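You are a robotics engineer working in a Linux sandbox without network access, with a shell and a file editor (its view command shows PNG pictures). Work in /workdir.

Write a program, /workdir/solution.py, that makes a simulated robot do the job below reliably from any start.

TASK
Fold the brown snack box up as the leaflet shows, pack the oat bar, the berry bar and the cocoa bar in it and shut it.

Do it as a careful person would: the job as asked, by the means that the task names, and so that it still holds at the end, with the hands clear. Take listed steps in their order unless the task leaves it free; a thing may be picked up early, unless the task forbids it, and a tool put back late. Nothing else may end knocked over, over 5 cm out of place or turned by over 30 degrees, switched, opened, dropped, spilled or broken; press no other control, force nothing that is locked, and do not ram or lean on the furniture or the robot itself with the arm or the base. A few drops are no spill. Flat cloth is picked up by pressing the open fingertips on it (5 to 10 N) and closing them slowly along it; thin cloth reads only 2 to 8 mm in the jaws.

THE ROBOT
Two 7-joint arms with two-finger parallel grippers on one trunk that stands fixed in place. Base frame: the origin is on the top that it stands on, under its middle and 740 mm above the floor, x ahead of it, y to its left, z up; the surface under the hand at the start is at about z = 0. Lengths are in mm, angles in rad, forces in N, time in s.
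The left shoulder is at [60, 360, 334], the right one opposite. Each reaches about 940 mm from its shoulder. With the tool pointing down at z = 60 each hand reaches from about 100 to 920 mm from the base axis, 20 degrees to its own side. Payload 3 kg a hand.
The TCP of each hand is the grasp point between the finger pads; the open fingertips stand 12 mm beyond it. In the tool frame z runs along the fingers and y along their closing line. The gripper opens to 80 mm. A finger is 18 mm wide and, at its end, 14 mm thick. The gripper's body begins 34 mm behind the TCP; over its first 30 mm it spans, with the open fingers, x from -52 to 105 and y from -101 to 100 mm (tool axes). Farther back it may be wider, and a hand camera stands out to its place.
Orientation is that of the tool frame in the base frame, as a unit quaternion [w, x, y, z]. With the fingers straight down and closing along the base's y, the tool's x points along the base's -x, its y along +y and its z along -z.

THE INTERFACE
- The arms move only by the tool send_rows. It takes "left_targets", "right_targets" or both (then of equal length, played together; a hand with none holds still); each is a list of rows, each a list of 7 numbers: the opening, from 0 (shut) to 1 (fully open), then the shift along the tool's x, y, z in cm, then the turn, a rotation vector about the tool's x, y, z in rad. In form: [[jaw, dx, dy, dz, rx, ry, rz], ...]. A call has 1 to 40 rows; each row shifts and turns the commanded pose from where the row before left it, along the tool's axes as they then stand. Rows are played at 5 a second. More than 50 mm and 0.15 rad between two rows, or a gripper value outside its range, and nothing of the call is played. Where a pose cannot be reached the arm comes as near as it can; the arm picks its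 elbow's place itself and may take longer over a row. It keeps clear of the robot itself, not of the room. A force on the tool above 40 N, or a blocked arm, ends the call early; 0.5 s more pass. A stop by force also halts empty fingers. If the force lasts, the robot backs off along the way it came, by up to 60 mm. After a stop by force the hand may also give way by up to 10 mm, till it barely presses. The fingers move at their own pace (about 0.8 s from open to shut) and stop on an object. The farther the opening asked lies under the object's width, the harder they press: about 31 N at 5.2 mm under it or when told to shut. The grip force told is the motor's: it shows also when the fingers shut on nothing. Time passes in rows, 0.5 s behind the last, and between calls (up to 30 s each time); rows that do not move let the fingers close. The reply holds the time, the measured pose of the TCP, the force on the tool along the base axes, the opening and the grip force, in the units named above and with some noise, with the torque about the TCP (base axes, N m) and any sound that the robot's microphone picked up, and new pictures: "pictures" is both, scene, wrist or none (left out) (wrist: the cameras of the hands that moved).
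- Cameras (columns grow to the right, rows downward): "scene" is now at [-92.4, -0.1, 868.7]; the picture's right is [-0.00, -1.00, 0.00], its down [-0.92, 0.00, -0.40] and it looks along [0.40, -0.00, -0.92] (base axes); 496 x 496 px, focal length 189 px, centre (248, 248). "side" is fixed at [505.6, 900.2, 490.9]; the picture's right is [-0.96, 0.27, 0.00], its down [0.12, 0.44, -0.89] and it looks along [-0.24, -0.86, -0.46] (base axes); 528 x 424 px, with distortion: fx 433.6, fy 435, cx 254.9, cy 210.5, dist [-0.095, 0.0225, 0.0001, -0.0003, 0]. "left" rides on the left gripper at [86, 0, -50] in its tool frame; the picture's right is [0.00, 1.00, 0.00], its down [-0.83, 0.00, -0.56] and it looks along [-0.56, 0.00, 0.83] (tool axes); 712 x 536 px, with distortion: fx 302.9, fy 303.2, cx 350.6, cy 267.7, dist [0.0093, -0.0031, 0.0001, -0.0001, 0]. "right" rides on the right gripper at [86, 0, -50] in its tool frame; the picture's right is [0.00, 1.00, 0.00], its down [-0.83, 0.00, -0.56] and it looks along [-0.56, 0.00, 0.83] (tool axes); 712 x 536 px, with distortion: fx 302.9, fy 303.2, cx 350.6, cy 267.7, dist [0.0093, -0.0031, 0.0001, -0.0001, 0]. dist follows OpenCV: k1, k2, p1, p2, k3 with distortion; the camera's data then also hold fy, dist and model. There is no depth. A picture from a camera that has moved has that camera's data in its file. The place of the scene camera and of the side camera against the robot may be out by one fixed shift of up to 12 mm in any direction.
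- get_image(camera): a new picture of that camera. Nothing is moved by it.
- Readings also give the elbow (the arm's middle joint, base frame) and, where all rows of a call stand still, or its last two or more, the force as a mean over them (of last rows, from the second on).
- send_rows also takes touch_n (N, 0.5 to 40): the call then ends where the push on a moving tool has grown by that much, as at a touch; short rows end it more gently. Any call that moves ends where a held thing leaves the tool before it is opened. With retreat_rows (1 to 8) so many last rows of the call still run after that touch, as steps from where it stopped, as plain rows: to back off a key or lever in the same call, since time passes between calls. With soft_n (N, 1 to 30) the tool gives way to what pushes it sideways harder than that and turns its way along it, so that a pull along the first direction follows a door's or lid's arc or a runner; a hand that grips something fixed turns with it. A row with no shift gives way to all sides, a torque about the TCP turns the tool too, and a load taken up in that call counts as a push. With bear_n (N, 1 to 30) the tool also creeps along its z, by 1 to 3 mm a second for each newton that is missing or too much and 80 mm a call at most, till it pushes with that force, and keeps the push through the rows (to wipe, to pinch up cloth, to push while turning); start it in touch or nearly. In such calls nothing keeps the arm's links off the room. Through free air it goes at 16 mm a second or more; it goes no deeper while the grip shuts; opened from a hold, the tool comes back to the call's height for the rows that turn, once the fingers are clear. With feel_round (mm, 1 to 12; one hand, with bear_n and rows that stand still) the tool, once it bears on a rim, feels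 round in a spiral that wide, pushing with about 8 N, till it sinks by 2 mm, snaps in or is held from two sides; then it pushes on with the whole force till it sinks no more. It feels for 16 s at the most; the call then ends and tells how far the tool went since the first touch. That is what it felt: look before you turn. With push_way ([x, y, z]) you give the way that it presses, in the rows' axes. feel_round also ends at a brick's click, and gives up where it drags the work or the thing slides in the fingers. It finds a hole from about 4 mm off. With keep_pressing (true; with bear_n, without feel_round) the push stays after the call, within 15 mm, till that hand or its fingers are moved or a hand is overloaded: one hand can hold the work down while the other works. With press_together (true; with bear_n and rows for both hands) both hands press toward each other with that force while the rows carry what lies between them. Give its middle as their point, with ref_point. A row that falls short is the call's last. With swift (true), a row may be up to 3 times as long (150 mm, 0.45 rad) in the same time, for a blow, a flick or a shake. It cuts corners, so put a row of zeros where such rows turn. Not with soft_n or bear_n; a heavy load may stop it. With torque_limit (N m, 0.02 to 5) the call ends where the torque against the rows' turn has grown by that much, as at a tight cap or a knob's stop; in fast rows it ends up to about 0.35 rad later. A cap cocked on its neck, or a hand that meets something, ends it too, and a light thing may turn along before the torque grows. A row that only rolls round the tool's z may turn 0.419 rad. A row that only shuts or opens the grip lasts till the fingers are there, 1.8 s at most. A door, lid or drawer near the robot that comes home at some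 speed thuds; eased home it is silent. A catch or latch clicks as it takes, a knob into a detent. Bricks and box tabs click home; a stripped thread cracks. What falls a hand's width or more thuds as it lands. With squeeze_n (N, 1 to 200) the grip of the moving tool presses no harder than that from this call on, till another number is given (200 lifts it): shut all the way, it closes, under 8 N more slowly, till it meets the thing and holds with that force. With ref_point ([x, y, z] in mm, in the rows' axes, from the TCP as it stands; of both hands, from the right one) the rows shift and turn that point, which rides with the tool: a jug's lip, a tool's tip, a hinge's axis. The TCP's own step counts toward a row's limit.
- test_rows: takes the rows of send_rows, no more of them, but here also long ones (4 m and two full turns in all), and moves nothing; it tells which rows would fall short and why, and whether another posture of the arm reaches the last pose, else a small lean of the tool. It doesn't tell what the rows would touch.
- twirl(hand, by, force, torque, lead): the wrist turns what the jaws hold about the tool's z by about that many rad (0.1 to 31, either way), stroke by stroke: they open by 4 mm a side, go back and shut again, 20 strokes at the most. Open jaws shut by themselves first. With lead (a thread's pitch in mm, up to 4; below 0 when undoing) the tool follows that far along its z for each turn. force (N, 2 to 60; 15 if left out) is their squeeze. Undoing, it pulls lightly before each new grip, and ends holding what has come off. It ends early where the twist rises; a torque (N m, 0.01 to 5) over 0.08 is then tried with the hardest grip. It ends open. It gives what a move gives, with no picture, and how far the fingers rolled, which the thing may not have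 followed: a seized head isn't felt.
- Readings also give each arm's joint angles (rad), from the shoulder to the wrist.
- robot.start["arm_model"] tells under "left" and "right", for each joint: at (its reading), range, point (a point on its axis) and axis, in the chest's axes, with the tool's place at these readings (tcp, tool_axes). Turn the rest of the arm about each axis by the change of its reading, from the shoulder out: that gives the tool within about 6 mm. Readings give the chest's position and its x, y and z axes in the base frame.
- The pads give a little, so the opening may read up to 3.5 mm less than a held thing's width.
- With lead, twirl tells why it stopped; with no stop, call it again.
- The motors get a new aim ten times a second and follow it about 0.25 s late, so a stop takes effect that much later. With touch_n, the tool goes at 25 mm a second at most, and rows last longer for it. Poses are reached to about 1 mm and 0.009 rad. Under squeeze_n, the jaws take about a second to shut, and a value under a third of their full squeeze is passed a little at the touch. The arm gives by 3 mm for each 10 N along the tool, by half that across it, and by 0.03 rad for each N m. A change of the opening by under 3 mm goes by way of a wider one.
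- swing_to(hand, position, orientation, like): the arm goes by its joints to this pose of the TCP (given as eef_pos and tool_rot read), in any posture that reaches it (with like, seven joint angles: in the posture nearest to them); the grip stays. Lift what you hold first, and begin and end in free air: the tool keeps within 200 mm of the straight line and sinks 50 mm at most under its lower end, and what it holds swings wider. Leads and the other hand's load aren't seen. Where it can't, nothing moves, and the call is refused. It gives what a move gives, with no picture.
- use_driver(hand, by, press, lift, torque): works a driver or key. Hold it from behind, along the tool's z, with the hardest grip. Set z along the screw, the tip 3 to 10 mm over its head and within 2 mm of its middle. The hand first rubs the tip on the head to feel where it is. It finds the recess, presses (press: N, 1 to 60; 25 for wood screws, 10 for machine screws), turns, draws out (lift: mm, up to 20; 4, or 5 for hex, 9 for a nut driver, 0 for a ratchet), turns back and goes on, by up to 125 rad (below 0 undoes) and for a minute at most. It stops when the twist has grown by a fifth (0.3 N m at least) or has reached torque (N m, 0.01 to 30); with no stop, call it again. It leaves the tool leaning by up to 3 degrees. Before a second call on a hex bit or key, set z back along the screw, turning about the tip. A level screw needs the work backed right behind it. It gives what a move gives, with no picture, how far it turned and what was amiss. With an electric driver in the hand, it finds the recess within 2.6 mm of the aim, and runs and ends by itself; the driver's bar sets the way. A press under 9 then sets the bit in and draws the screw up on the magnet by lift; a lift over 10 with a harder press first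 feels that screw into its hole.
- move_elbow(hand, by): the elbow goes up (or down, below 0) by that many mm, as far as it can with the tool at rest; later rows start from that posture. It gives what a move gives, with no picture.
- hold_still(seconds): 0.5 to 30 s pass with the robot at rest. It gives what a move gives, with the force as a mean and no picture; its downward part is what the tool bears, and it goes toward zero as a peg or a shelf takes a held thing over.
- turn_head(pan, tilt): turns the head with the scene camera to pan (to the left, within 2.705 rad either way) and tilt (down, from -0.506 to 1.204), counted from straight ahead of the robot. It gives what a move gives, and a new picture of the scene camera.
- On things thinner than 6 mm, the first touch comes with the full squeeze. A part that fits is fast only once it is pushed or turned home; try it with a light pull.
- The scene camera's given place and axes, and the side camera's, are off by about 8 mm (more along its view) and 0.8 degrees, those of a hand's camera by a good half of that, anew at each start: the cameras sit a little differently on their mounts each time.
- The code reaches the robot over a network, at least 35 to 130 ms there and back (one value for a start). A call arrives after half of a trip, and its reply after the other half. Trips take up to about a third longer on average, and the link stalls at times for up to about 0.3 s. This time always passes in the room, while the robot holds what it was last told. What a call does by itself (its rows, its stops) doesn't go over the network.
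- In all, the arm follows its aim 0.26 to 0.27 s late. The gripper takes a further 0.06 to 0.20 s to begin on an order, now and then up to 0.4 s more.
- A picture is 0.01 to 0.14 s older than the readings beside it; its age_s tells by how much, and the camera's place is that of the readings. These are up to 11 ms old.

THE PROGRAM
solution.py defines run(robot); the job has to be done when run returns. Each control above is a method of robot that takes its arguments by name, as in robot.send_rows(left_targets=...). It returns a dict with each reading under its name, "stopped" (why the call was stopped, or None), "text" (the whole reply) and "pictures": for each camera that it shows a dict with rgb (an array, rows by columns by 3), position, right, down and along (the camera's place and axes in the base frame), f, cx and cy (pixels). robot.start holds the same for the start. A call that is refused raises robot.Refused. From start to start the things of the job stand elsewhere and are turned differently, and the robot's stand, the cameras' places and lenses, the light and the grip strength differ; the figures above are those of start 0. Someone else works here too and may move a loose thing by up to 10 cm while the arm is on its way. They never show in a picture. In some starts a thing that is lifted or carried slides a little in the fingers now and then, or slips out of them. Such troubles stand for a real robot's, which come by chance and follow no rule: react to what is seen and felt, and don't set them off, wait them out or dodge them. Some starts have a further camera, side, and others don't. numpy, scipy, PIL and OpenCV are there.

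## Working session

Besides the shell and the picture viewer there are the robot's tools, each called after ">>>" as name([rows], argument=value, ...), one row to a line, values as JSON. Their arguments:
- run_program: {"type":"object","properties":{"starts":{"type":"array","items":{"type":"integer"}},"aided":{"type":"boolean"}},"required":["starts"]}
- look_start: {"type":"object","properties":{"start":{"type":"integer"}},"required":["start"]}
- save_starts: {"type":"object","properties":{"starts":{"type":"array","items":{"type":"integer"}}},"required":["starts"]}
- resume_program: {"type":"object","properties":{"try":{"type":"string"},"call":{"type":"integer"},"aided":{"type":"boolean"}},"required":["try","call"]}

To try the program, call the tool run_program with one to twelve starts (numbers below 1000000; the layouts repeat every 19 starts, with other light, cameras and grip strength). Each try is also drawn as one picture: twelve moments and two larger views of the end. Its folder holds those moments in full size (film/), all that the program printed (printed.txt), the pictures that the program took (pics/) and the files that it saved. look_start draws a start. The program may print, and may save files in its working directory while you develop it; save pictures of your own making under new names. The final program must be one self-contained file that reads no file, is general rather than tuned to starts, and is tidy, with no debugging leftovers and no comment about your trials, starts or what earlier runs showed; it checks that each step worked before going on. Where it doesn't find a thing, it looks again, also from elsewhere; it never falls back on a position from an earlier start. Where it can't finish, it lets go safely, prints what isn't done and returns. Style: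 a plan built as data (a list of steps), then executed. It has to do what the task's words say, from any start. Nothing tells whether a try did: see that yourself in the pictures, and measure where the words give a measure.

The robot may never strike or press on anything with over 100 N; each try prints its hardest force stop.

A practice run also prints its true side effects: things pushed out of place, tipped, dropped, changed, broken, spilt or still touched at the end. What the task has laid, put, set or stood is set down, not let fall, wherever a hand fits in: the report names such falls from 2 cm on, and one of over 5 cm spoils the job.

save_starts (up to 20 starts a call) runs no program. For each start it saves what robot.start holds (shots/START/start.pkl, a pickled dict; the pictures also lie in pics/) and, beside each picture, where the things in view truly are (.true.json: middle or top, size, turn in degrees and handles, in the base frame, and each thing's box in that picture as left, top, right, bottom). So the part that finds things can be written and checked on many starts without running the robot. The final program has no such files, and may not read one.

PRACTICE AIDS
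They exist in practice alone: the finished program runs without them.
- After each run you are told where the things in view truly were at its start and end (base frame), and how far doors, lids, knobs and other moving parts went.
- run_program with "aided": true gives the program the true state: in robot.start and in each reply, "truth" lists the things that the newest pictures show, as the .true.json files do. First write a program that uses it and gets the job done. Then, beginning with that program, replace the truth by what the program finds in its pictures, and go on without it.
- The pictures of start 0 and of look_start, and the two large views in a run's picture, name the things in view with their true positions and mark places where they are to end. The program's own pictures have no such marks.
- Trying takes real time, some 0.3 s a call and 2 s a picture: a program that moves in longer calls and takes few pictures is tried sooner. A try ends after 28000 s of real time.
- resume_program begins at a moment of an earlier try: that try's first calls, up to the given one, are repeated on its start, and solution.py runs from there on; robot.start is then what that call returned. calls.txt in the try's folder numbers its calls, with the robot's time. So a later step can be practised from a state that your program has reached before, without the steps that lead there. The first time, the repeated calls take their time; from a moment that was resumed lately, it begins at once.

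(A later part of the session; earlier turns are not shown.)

View /workdir/pics/m.png

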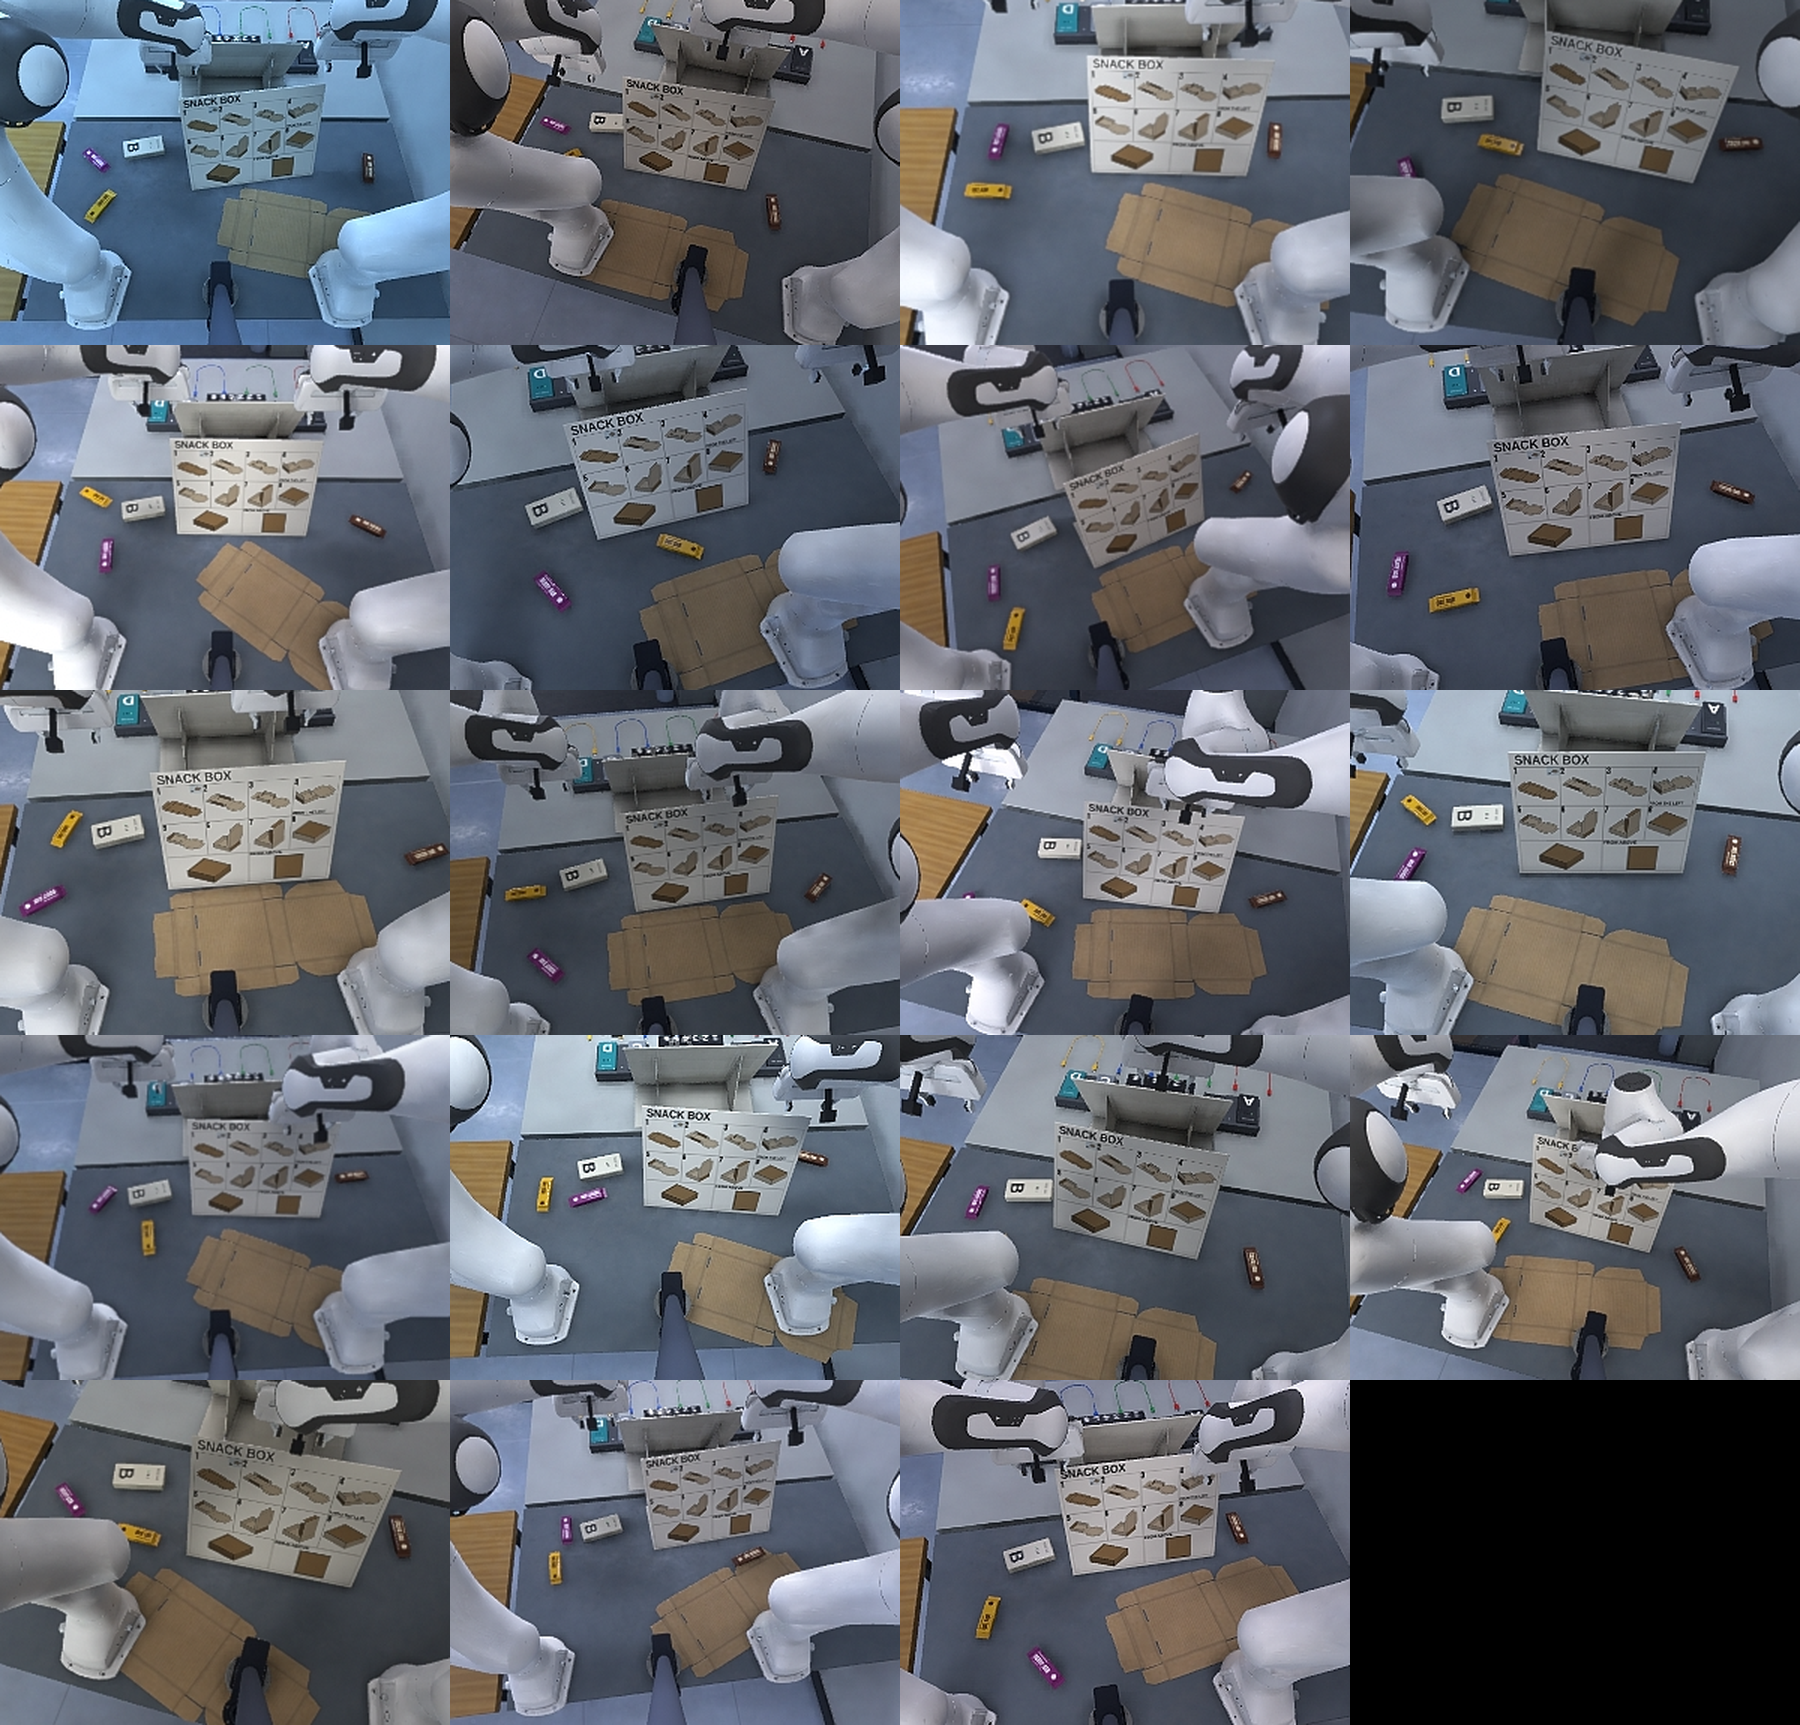

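```bash
cd /workdir; cat > lib0.py <<'EOF'
import numpy as np, json, math
from scipy.spatial.transform import Rotation as Rot
def q2R(q): return Rot.from_quat([q[1],q[2],q[3],q[0]]).as_matrix()
def R2q(R):
    q=Rot.from_matrix(R).as_quat(); return [float(q[3]),float(q[0]),float(q[1]),float(q[2])]
def unit(v):
    v=np.array(v,float); return v/np.linalg.norm(v)
def frame(z,x):
    z=unit(z); x=np.array(x,float); x=unit(x-z*(x@z)); return np.column_stack([x,np.cross(z,x),z])
class Bot:
    def __init__(s,robot):
        s.r=robot; s.last=robot.start; s.jaw={'left':1.0,'right':1.0}
    def pose(s,h): return np.array(s.last[h+'_eef_pos'],float), q2R(s.last[h+'_tool_rot'])
    def rows(s,h,wps,step=40,astep=0.14):
        p,R=s.pose(h); out=[]
        for (p1,R1) in wps:
            p1=np.array(p1,float)
            rv=Rot.from_matrix(R.T@R1).as_rotvec()
            n=max(1,int(math.ceil(max(np.linalg.norm(p1-p)/step,np.linalg.norm(rv)/astep))))
            dp=(p1-p)/n
            for i in range(n):
                out.append([s.jaw[h]]+list(R.T@dp/10)+list(rv/n))
                R=R@Rot.from_rotvec(rv/n).as_matrix()
            p=p1
        return [[float(x) for x in r] for r in out]
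    def go(s,h,*wps,pictures='none',step=40,**kw):
        rows=s.rows(h,wps,step)
        for i in range(0,len(rows),40):
            s.last=s.r.send_rows(**{h+'_targets':rows[i:i+40]},pictures=pictures if i+40>=len(rows) else 'none',**kw)
            if s.last['stopped']: print('STOP',s.last['stopped']); break
        p,R=s.pose(h)
        print(h,'err',np.round(p-wps[-1][0],1),np.round(Rot.from_matrix(R.T@wps[-1][1]).as_rotvec(),3),s.last[h+'_joint angles'])
        return s.last
EOF
cat lib0.py > solution.py; cat >> solution.py <<'EOF'
def run(robot):
    b=Bot(robot)
    print(robot.start.get('truth'))
    D=frame([0,0,-1],[-1,0,0])
    p,R=b.pose('left'); b.go('left',([p[0],p[1],380],D))
    p,R=b.pose('right'); b.go('right',([p[0],p[1],380],D),([250,-30,380],D))
    r=b.go('right',([230,-30,230],D),pictures='both')
    print(r['text'])
    Rl=frame([0.3,0,-1],[-1,0,0])
    r=b.go('right',([280,30,230],Rl),pictures='wrist')
    r=b.go('right',([320,130,200],Rl),pictures='wrist')
    r=b.go('right',([340,-60,200],Rl),pictures='wrist')
    Rd=frame([-0.56,0,-0.83],[-1,0,0])
    r=b.go('right',([280,-40,300],D),([240,-40,300],Rd),pictures='both')
    print(r['truth'])
    r=b.go('right',([220,80,120],Rd),pictures='wrist')
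    print(r['truth'])
    r=b.go('right',([260,-170,120],Rd),pictures='wrist')
    print(r['truth'])
EOF
```

```text
(no output)
```

>>> run_program(starts=[10], aided=true)

```text
start 10: the program ran to its end; ended at 15 s after 9 calls; force stops 0; side effects: none; picture: runs/002_start10/film.png
truly, at the start (base frame, mm): brown snack box middle [217.0, 30.0, 2.0], turned -166.0 degrees; oat bar middle [255.0, 363.0, 10.0], turned 72.0 degrees; brown snack box inside top [218.0, 28.0, 3.0], turned -166.0 degrees; berry bar middle [217.0, 560.0, 10.0], turned 34.0 degrees; cocoa bar middle [477.0, -320.0, 10.0], turned -60.0 degrees; leaflet middle [462.0, 45.0, 133.0], turned -83.0 degrees; brown snack box left back ear middle [351.0, -55.0, 2.0], turned to 0.0 degrees (shut 90.0, open 0.0); battery pack middle [500.0, 370.0, 13.0], turned -168.0 degrees; brown snack box left side middle [324.0, 56.0, 2.0], turned to 0.0 degrees (shut 90.0, open 0.0); brown snack box left lid wing middle [369.0, -168.0, 2.0], turned to 0.0 degrees (shut 90.0, open 0.0); charging chart middle [761.0, 50.0, 133.0], turned 90.0 degrees; brown snack box back wall middle [245.0, -82.0, 2.0], turned to -0.0 degrees (shut 90.0, open 0.0); brown snack box left front ear middle [296.0, 170.0, 2.0], turned to -0.0 degrees (shut 90.0, open 0.0); brown snack box lid middle [271.0, -189.0, 2.0], turned to 0.0 degrees (shut 90.0, open 0.0)
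truly, at the end (base frame, mm): brown snack box middle [217.0, 30.0, 2.0], turned -166.0 degrees; oat bar middle [255.0, 363.0, 10.0], turned 72.0 degrees; brown snack box inside top [218.0, 28.0, 3.0], turned -166.0 degrees; berry bar middle [217.0, 560.0, 10.0], turned 34.0 degrees; brown snack box lid middle [271.0, -189.0, 2.0], turned to 0.0 degrees (shut 90.0, open 0.0); brown snack box back wall middle [245.0, -82.0, 2.0], turned to -0.0 degrees (shut 90.0, open 0.0); brown snack box right lid wing middle [175.0, -216.0, 2.0], turned to 0.0 degrees (shut 90.0, open 0.0); brown snack box left lid wing middle [369.0, -168.0, 2.0], turned to 0.0 degrees (shut 90.0, open 0.0); brown snack box lid flap middle [296.0, -291.0, 2.0], turned to 0.0 degrees (shut 90.0, open 0.0); brown snack box right back ear middle [138.0, -108.0, 2.0], turned to 0.0 degrees (shut 90.0, open 0.0); brown snack box left back ear middle [351.0, -55.0, 2.0], turned to 0.0 degrees (shut 90.0, open 0.0); brown snack box right side middle [110.0, 3.0, 2.0], turned to 0.0 degrees (shut 90.0, open 0.0); brown snack box left side middle [324.0, 56.0, 2.0], turned to 0.0 degrees (shut 90.0, open 0.0); leaflet middle [462.0, 45.0, 133.0], turned -83.0 degrees; brown snack box front wall middle [190.0, 142.0, 2.0], turned to -0.0 degrees (shut 90.0, open 0.0); brown snack box right front ear middle [82.0, 117.0, 2.0], turned to -0.0 degrees (shut 90.0, open 0.0)
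truly, parts that move: brown snack box left back ear turns from 90 (shut) to 0 (open) degrees: 0 at the start, 0 to 0 on the way, 0 at the end; brown snack box left side turns from 90 (shut) to 0 (open) degrees: 0 at the start, 0 to 0 on the way, 0 at the end; brown snack box left lid wing turns from 90 (shut) to 0 (open) degrees: 0 at the start, 0 to 0 on the way, 0 at the end; brown snack box back wall turns from 90 (shut) to 0 (open) degrees: -0 at the start, -0 to -0 on the way, -0 at the end; brown snack box left front ear turns from 90 (shut) to 0 (open) degrees: -0 at the start, -0 to -0 on the way, -0 at the end; brown snack box lid turns from 90 (shut) to 0 (open) degrees: 0 at the start, 0 to 0 on the way, 0 at the end; brown snack box right back ear turns from 90 (shut) to 0 (open) degrees: 0 at the start, 0 to 0 on the way, 0 at the end; brown snack box right side turns from 90 (shut) to 0 (open) degrees: 0 at the start, 0 to 0 on the way, 0 at the end
0, 28.0, 3.0], 'size': [146.0, 146.0], 'yaw': -166.0}, {'name': 'berry bar', 'centre': [217.0, 560.0, 10.0], 'size': [120.0, 36.0, 19.0], 'yaw': 34.0, 'tilt': 0, 'foot_top_z': [0.0, 19.0]}, {'name': 'cocoa bar', 'centre': [477.0, -320.0, 10.0], 'size': [120.0, 36.0, 19.0], 'yaw': -60.0, 'tilt': 0, 'foot_top_z': [0.0, 19.0]}, {'name': 'brown snack box lid', 'centre': [271.0, -189.0, 2.0], 'moves': 'turns', 'axis': [-0.97, -0.24, 0.0], 'pivot': [250.0, -105.0, 2.0], 'now': 0.0, 'shut_open': [90.0, 0.0]}, {'name': 'brown snack box back wall', 'centre': [245.0, -82.0, 2.0], 'moves': 'turns', 'axis': [-0.97, -0.24, 0.0], 'pivot': [239.0, -59.0, 2.0], 'now': -0.0, 'shut_open': [90.0, 0.0]}, {'name': 'brown snack box right lid wing', 'centre': [175.0, -216.0, 2.0], 'handles': [[165.0, -229.0, 2.0]], 'moves': 'turns',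 'axis': [-0.24, 0.97, 0.0], 'pivot': [192.0, -209.0, 2.0], 'now': 0.0, 'shut_open': [90.0, 0.0]}, {'name': 'brown snack box left lid wing', 'centre': [369.0, -168.0, 2.0], 'handles': [[384.0, -175.0, 2.0]], 'moves': 'turns', 'axis': [0.24, -0.97, 0.0], 'pivot': [351.0, -169.0, 2.0], 'now': 0.0, 'shut_open': [90.0, 0.0]}, {'name': 'brown snack box lid flap', 'centre': [296.0, -291.0, 2.0], 'handles': [[299.0, -303.0, 2.0]], 'moves': 'turns', 'axis': [-0.97, -0.24, 0.0], 'pivot': [292.0, -273.0, 2.0], 'now': 0.0, 'shut_open': [90.0, 0.0]}, {'name': 'brown snack box right back ear', 'centre': [138.0, -108.0, 2.0], 'handles': [[147.0, -126.0, 2.0]], 'moves': 'turns', 'axis': [-0.97, -0.24, 0.0], 'pivot': [131.0, -83.0, 2.0], 'now': 0.0, 'shut_open': [90.0, 0.0]}, {'name': 'brown snack box left back ear', 'centre': [351.0, -55.0, 2.0], 'handles': [[347.0, -77.0, 2.0]], 'moves': 'turns', 'axis': [-0.97, -0.24, 0.0], 'pivot': [346.0, -29.0, 2.0], 'now': 0.0, 'shut_open': [90.0, 0.0]}, {'name': 'brown snack box right side', 'centre': [110.0, 3.0, 2.0], 'moves': 'turns', 'axis': [-0.24, 0.97, 0.0], 'pivot': [133.0, 9.0, 2.0], 'now': 0.0, 'shut_open': [90.0, 0.0]}, {'name': 'brown snack box left side', 'centre': [324.0, 56.0, 2.0], 'moves': 'turns', 'axis': [0.24, -0.97, 0.0], 'pivot': [301.0, 50.0, 2.0], 'now': 0.0, 'shut_open': [90.0, 0.0]}, {'name': 'leaflet', 'centre': [462.0, 45.0, 133.0], 'size': [420.0, 193.0, 265.0], 'yaw': -83.0, 'tilt': 0, 'foot_top_z': [0.0, 265.0]}, {'name': 'brown snack box front wall', 'centre': [190.0, 142.0, 2.0], 'moves': 'turns', 'axis': [0.97, 0.24, 0.0], 'pivot': [195.0, 119.0, 2.0], 'now': -0.0, 'shut_open': [90.0, 0.0]}]
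```

```bash
cd /workdir; ls -R runs/002_start10; cut -c1-250 runs/002_start10/printed.txt; cat runs/002_start10/calls.txt | cut -c1-200
```

```text
runs/002_start10:
calls.txt
film
film.png
pics
printed.txt
solution.py

runs/002_start10/film:
00_0s.png
01_0s.png
02_5s.png
03_5s.png
04_5s.png
05_5s.png
06_11s.png
07_11s.png
08_11s.png
09_11s.png
10_15s.png
11_15s.png

runs/002_start10/pics:
000_left.json
000_left.png
000_right.json
000_right.png
000_scene.json
000_scene.png
000_side.json
000_side.png
003_right.json
003_right.png
003_scene.json
003_scene.png
004_right.json
004_right.png
005_right.json
005_right.png
006_right.json
006_right.png
007_right.json
007_right.png
007_scene.json
007_scene.png
008_right.json
008_right.png
009_right.json
009_right.png
[{'name': 'brown snack box', 'centre': [217.0, 30.0, 2.0], 'size': [173.0, 183.0, 3.0], 'yaw': -166.0, 'tilt': 0, 'foot_top_z': [0.0, 3.0]}, {'name': 'oat bar', 'centre': [255.0, 363.0, 10.0], 'size': [120.0, 36.0, 19.0], 'yaw': 72.0, 'tilt': 0, 'foo
left err [-1.6 -0.4 -1.6] [0.    0.002 0.   ] [-0.276, -0.555, -0.002, 2.492, -0.002, 1.203, -0.278]
right err [-0.7 -1.  -2.1] [0.    0.002 0.   ] [0.771, -0.574, 0.241, 2.492, 0.138, 1.211, 0.927]
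right err [-1.2 -0.7  0.7] [-0.002  0.     0.   ] [0.782, -0.408, 0.337, 2.761, 0.188, 0.778, 0.958]
clock: 4.6
left_eef_pos: [425.9, 464.5, 378.1]
left_tool_rot: [0.0, 0.0, 1.0, 0.0]
left_contact_force: [-0.5, 0.4, 0.5]
left_wrist_torque: [0.0, -0.02, 0.01]
left_width: 79.9
left_finger_force: 0.0
left_joint angles: [-0.276, -0.552, -0.002, 2.491, -0.002, 1.203, -0.278]
left_elbow: [-30.7, 335.3, 644.5]
right_eef_pos: [228.8, -30.7, 230.7]
right_tool_rot: [0.0, 0.0, 1.0, -0.001]
right_contact_force: [-0.3, 1.0, 0.2]
right_wrist_torque: [-0.01, -0.01, 0.01]
right_width: 80.1
right_finger_force: 0.1
right_joint angles: [0.782, -0.408, 0.337, 2.761, 0.188, 0.778, 0.958]
right_elbow: [0.7, -378.0, 655.6]
right joints allow a turn about the tool's z of: [1.745, -5.585]
chest position: [-0.2, 0.0, 334.0]
chest axes: [[1.0, 0.0, 0.0], [0.0, 1.0, 0.0], [0.0, 0.0, 1.0]]
head pan, tilt: [0.25, 1.082]
right err [1.3 1.6 0.9] [ 0.004 -0.005  0.001] [0.567, -0.216, 0.552, 2.613, -0.257, 0.597, 1.316]
right err [ 1. -1.  1.] [-0.008 -0.003 -0.003] [0.534, 0.199, 0.595, 2.246, -0.606, 0.698, 1.583]
right err [-1.2 -1.5 -3.4] [0.014 0.006 0.002] [0.442, -0.262, 0.422, 2.808, -0.291, 0.382, 1.121]
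right err [1.4 3.4 1.5] [-0.003 -0.001 -0.005] [0.764, -0.264, 0.073, 2.433, 0.45, 1.419, 0.663]
[{'name': 'brown snack box', 'centre': [217.0, 30.0, 2.0], 'size': [173.0, 183.0, 3.0], 'yaw': -166.0, 'tilt': 0, 'foot_top_z': [0.0, 3.0]}, {'name': 'oat bar', 'centre': [255.0, 363.0, 10.0], 'size': [120.0, 36.0, 19.0], 'yaw': 72.0, 'tilt': 0, 'foo
right err [ 1.1 -0.1 -1.6] [-0.005 -0.005 -0.006] [0.86, 0.307, 0.204, 2.281, 0.562, 0.958, 0.648]
[{'name': 'brown snack box', 'centre': [217.0, 30.0, 2.0], 'size': [173.0, 183.0, 3.0], 'yaw': -166.0, 'tilt': 0, 'foot_top_z': [0.0, 3.0]}, {'name': 'oat bar', 'centre': [255.0, 363.0, 10.0], 'size': [120.0, 36.0, 19.0], 'yaw': 72.0, 'tilt': 0, 'foo
right err [-0.7  0.8 -1.3] [0.01  0.005 0.003] [0.586, -0.063, 0.009, 2.784, 0.4, 0.96, 0.272]
[{'name': 'brown snack box', 'centre': [217.0, 30.0, 2.0], 'size': [173.0, 183.0, 3.0], 'yaw': -166.0, 'tilt': 0, 'foot_top_z': [0.0, 3.0]}, {'name': 'oat bar', 'centre': [255.0, 363.0, 10.0], 'size': [120.0, 36.0, 19.0], 'yaw': 72.0, 'tilt': 0, 'foo
1 0.9 s send_rows
2 3.2 s send_rows
3 4.6 s send_rows
4 5.8 s send_rows
5 7.0 s send_rows
6 8.6 s send_rows
7 11.0 s send_rows
8 12.8 s send_rows
9 14.8 s send_rows
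```

View /workdir/runs/002_start10/film.png

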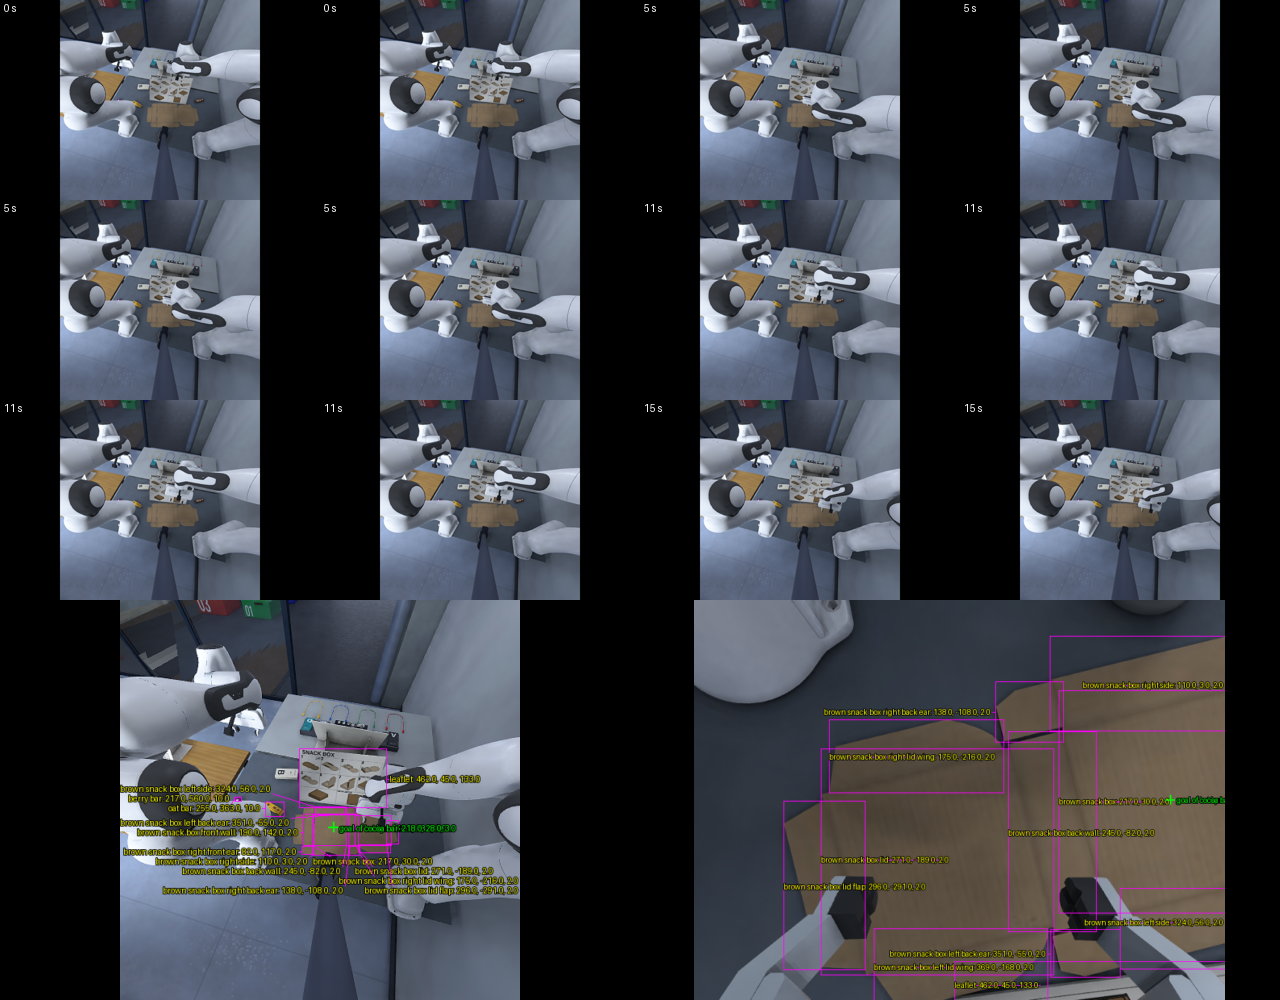

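```bash
cd /workdir; python3 -c "
from PIL import Image
d='runs/002_start10/pics/'
W=Image.new('RGB',(712*2,536*2))
for i,n in enumerate([3,4,5,6]): W.paste(Image.open(d+f'00{n}_right.png').rotate(180),((i%2)*712,(i//2)*536))
W.save('pics/m.png')
W=Image.new('RGB',(712*2,536*2))
for i,n in enumerate([7,8,9]): W.paste(Image.open(d+f'00{n}_right.png').rotate(180),((i%2)*712,(i//2)*536))
W.save('pics/m2.png')
"
```

```text
(no output)
```

View /workdir/pics/m.png

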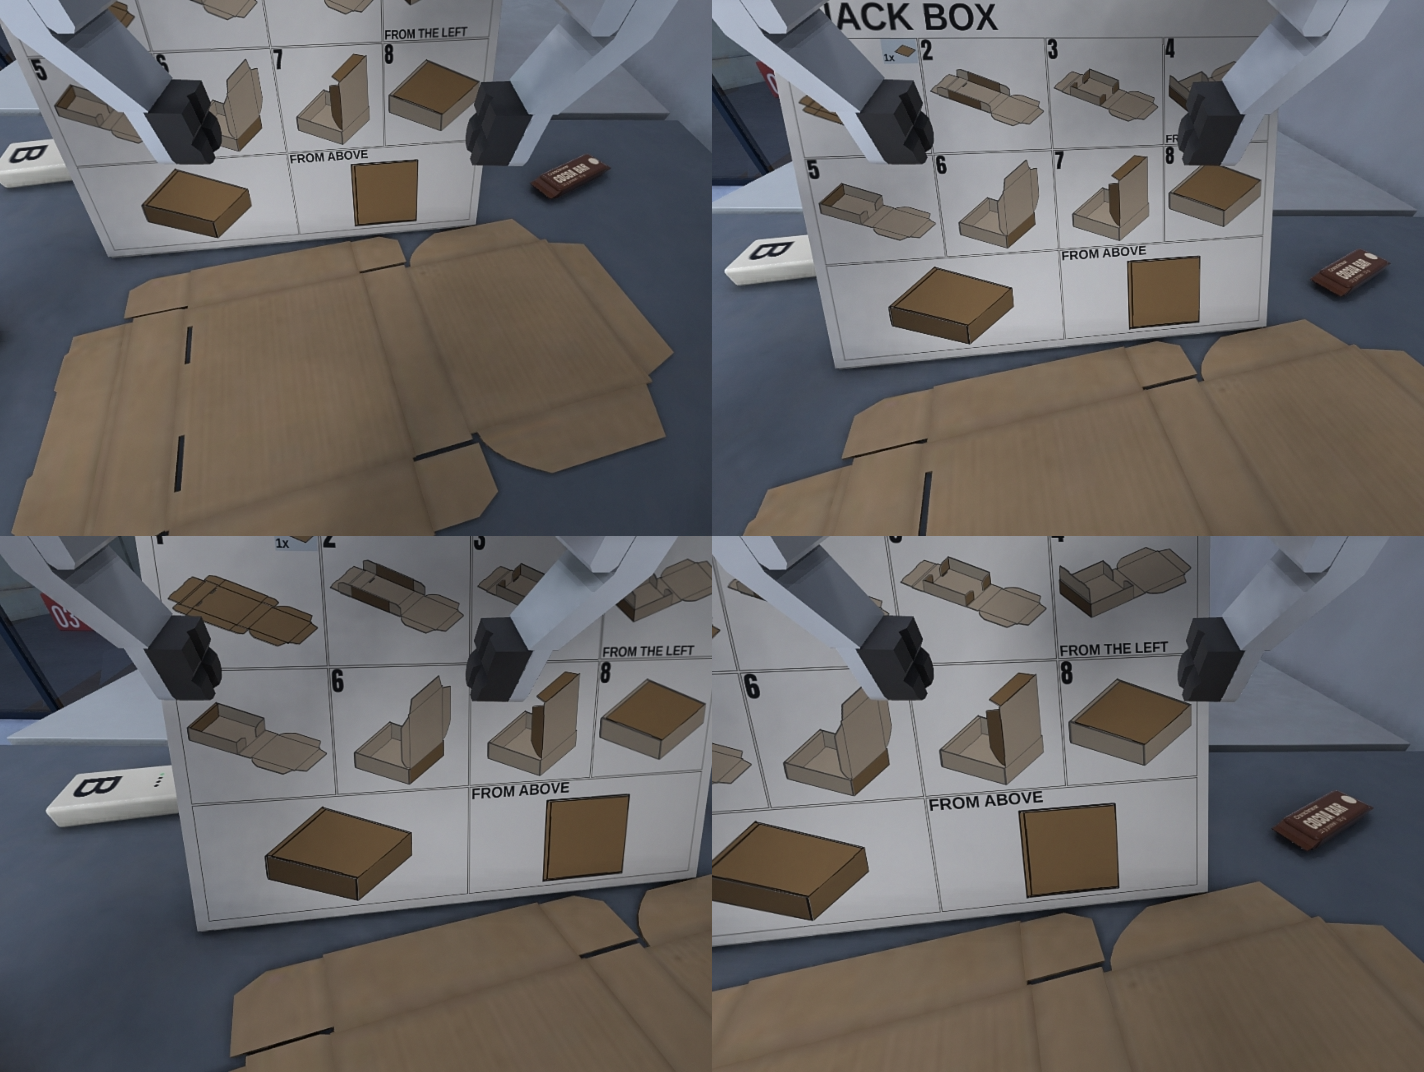

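View /workdir/pics/m2.png

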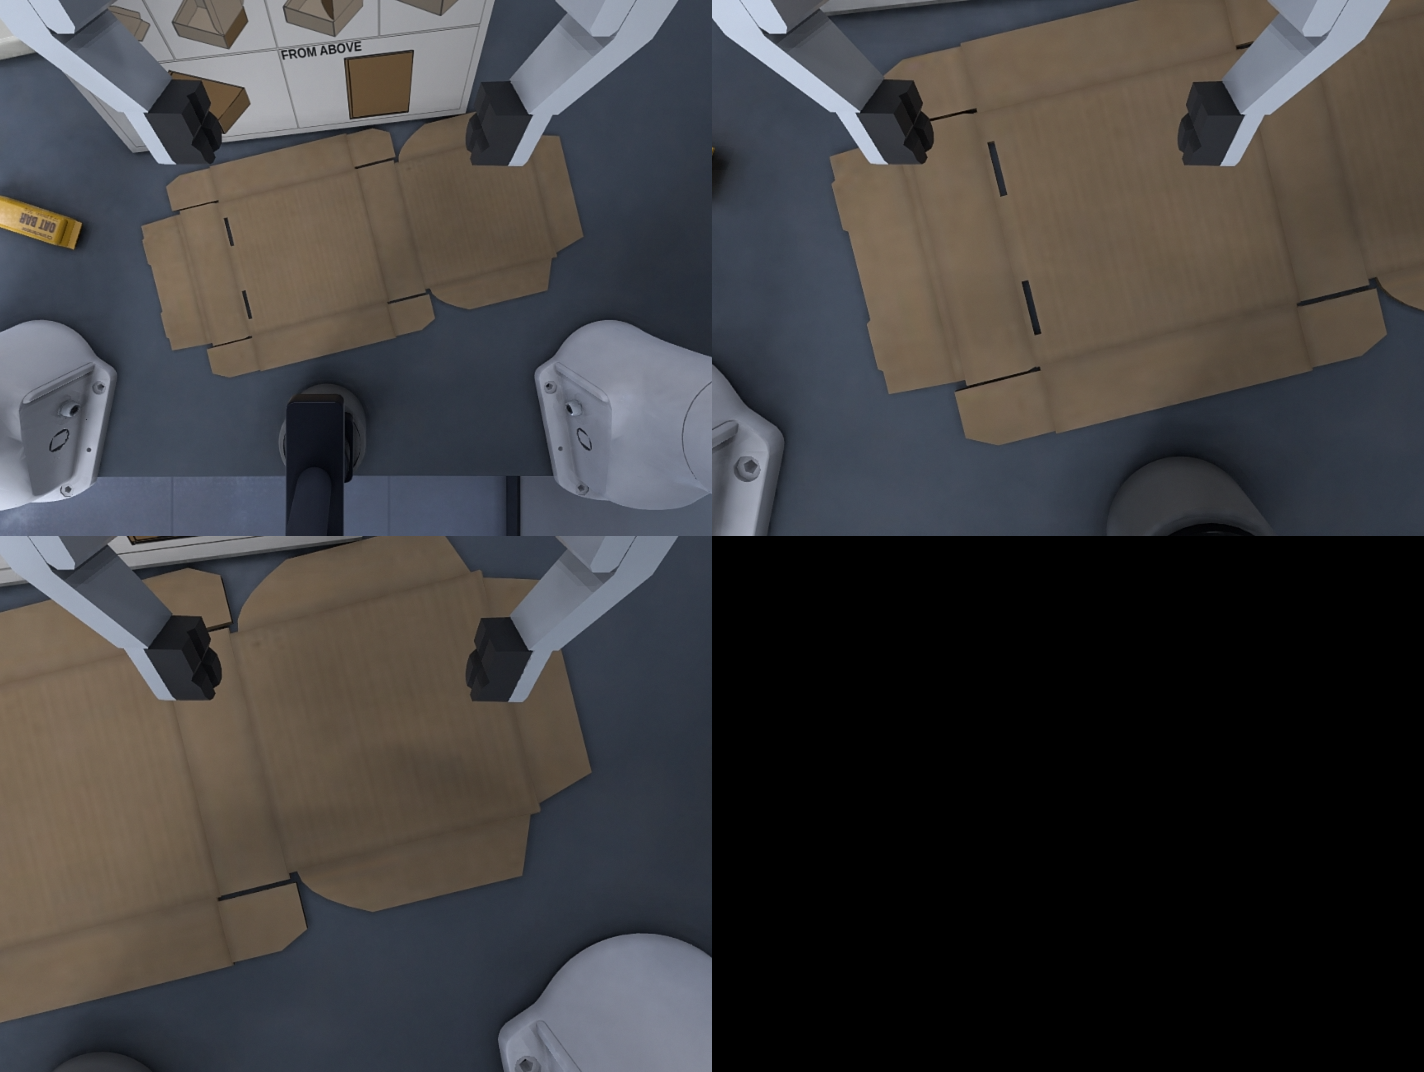

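```bash
cd /workdir; cat > dev.py <<'EOF'
import numpy as np, json, cv2, pickle, glob, os
from PIL import Image
def loadpic(path):
    c=json.load(open(path+'.json')); c={k:(np.array(v) if isinstance(v,list) else v) for k,v in c.items()}
    c['rgb']=np.array(Image.open(path+'.png').convert('RGB')); return c
def project(c,P):
    P=np.asarray(P,float); d=P-c['position']
    z=d@c['along']; x=(d@c['right'])/z; y=(d@c['down'])/z
    if 'dist' in c:
        k1,k2,p1,p2,k3=c['dist']; r2=x*x+y*y; k=1+k1*r2+k2*r2*r2+k3*r2**3
        x,y=x*k+2*p1*x*y+p2*(r2+2*x*x), y*k+p1*(r2+2*y*y)+2*p2*x*y
    return np.stack([c['f']*x+c['cx'],c.get('fy',c['f'])*y+c['cy']],-1),z
def ortho(c,o,yaw,xr,yr,z,res):
    xs=np.arange(xr[0],xr[1],res); ys=np.arange(yr[0],yr[1],res)
    X,Y=np.meshgrid(xs,ys,indexing='ij')
    cs,sn=np.cos(yaw),np.sin(yaw)
    P=np.stack([o[0]+cs*X-sn*Y,o[1]+sn*X+cs*Y,np.full_like(X,z)],-1)
    uv,d=project(c,P); uv[d<1]=-10
    return cv2.remap(c['rgb'],uv[...,0].astype('f4'),uv[...,1].astype('f4'),cv2.INTER_CUBIC)
EOF
python3 -c "
from dev import *
d='runs/002_start10/pics/'
out=[]
for n in (7,8,9):
    c=loadpic(d+f'00{n}_right')
    im=ortho(c,(217.3,29.7),np.radians(13.9),(-160,160),(-380,220),3,1/3)
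    im=np.clip(im.astype(float)*1.5,0,255).astype('u1')
    for x in range(-150,160,50): cv2.line(im,(0,(x+160)*3),(20,(x+160)*3),(255,255,0)); cv2.putText(im,str(x),(22,(x+160)*3+4),0,.5,(255,255,0))
    for y in range(-350,220,50): cv2.line(im,((y+380)*3,0),((y+380)*3,20),(255,255,0)); cv2.putText(im,str(y),((y+380)*3,32),0,.5,(255,255,0))
    Image.fromarray(im).save(f'pics/o{n}.png')
im=Image.open(d+'006_right.png').rotate(180).crop((0,0,520,400)).resize((1560,1200),Image.LANCZOS).save('pics/m.png')
"
```

```text
(no output)
```

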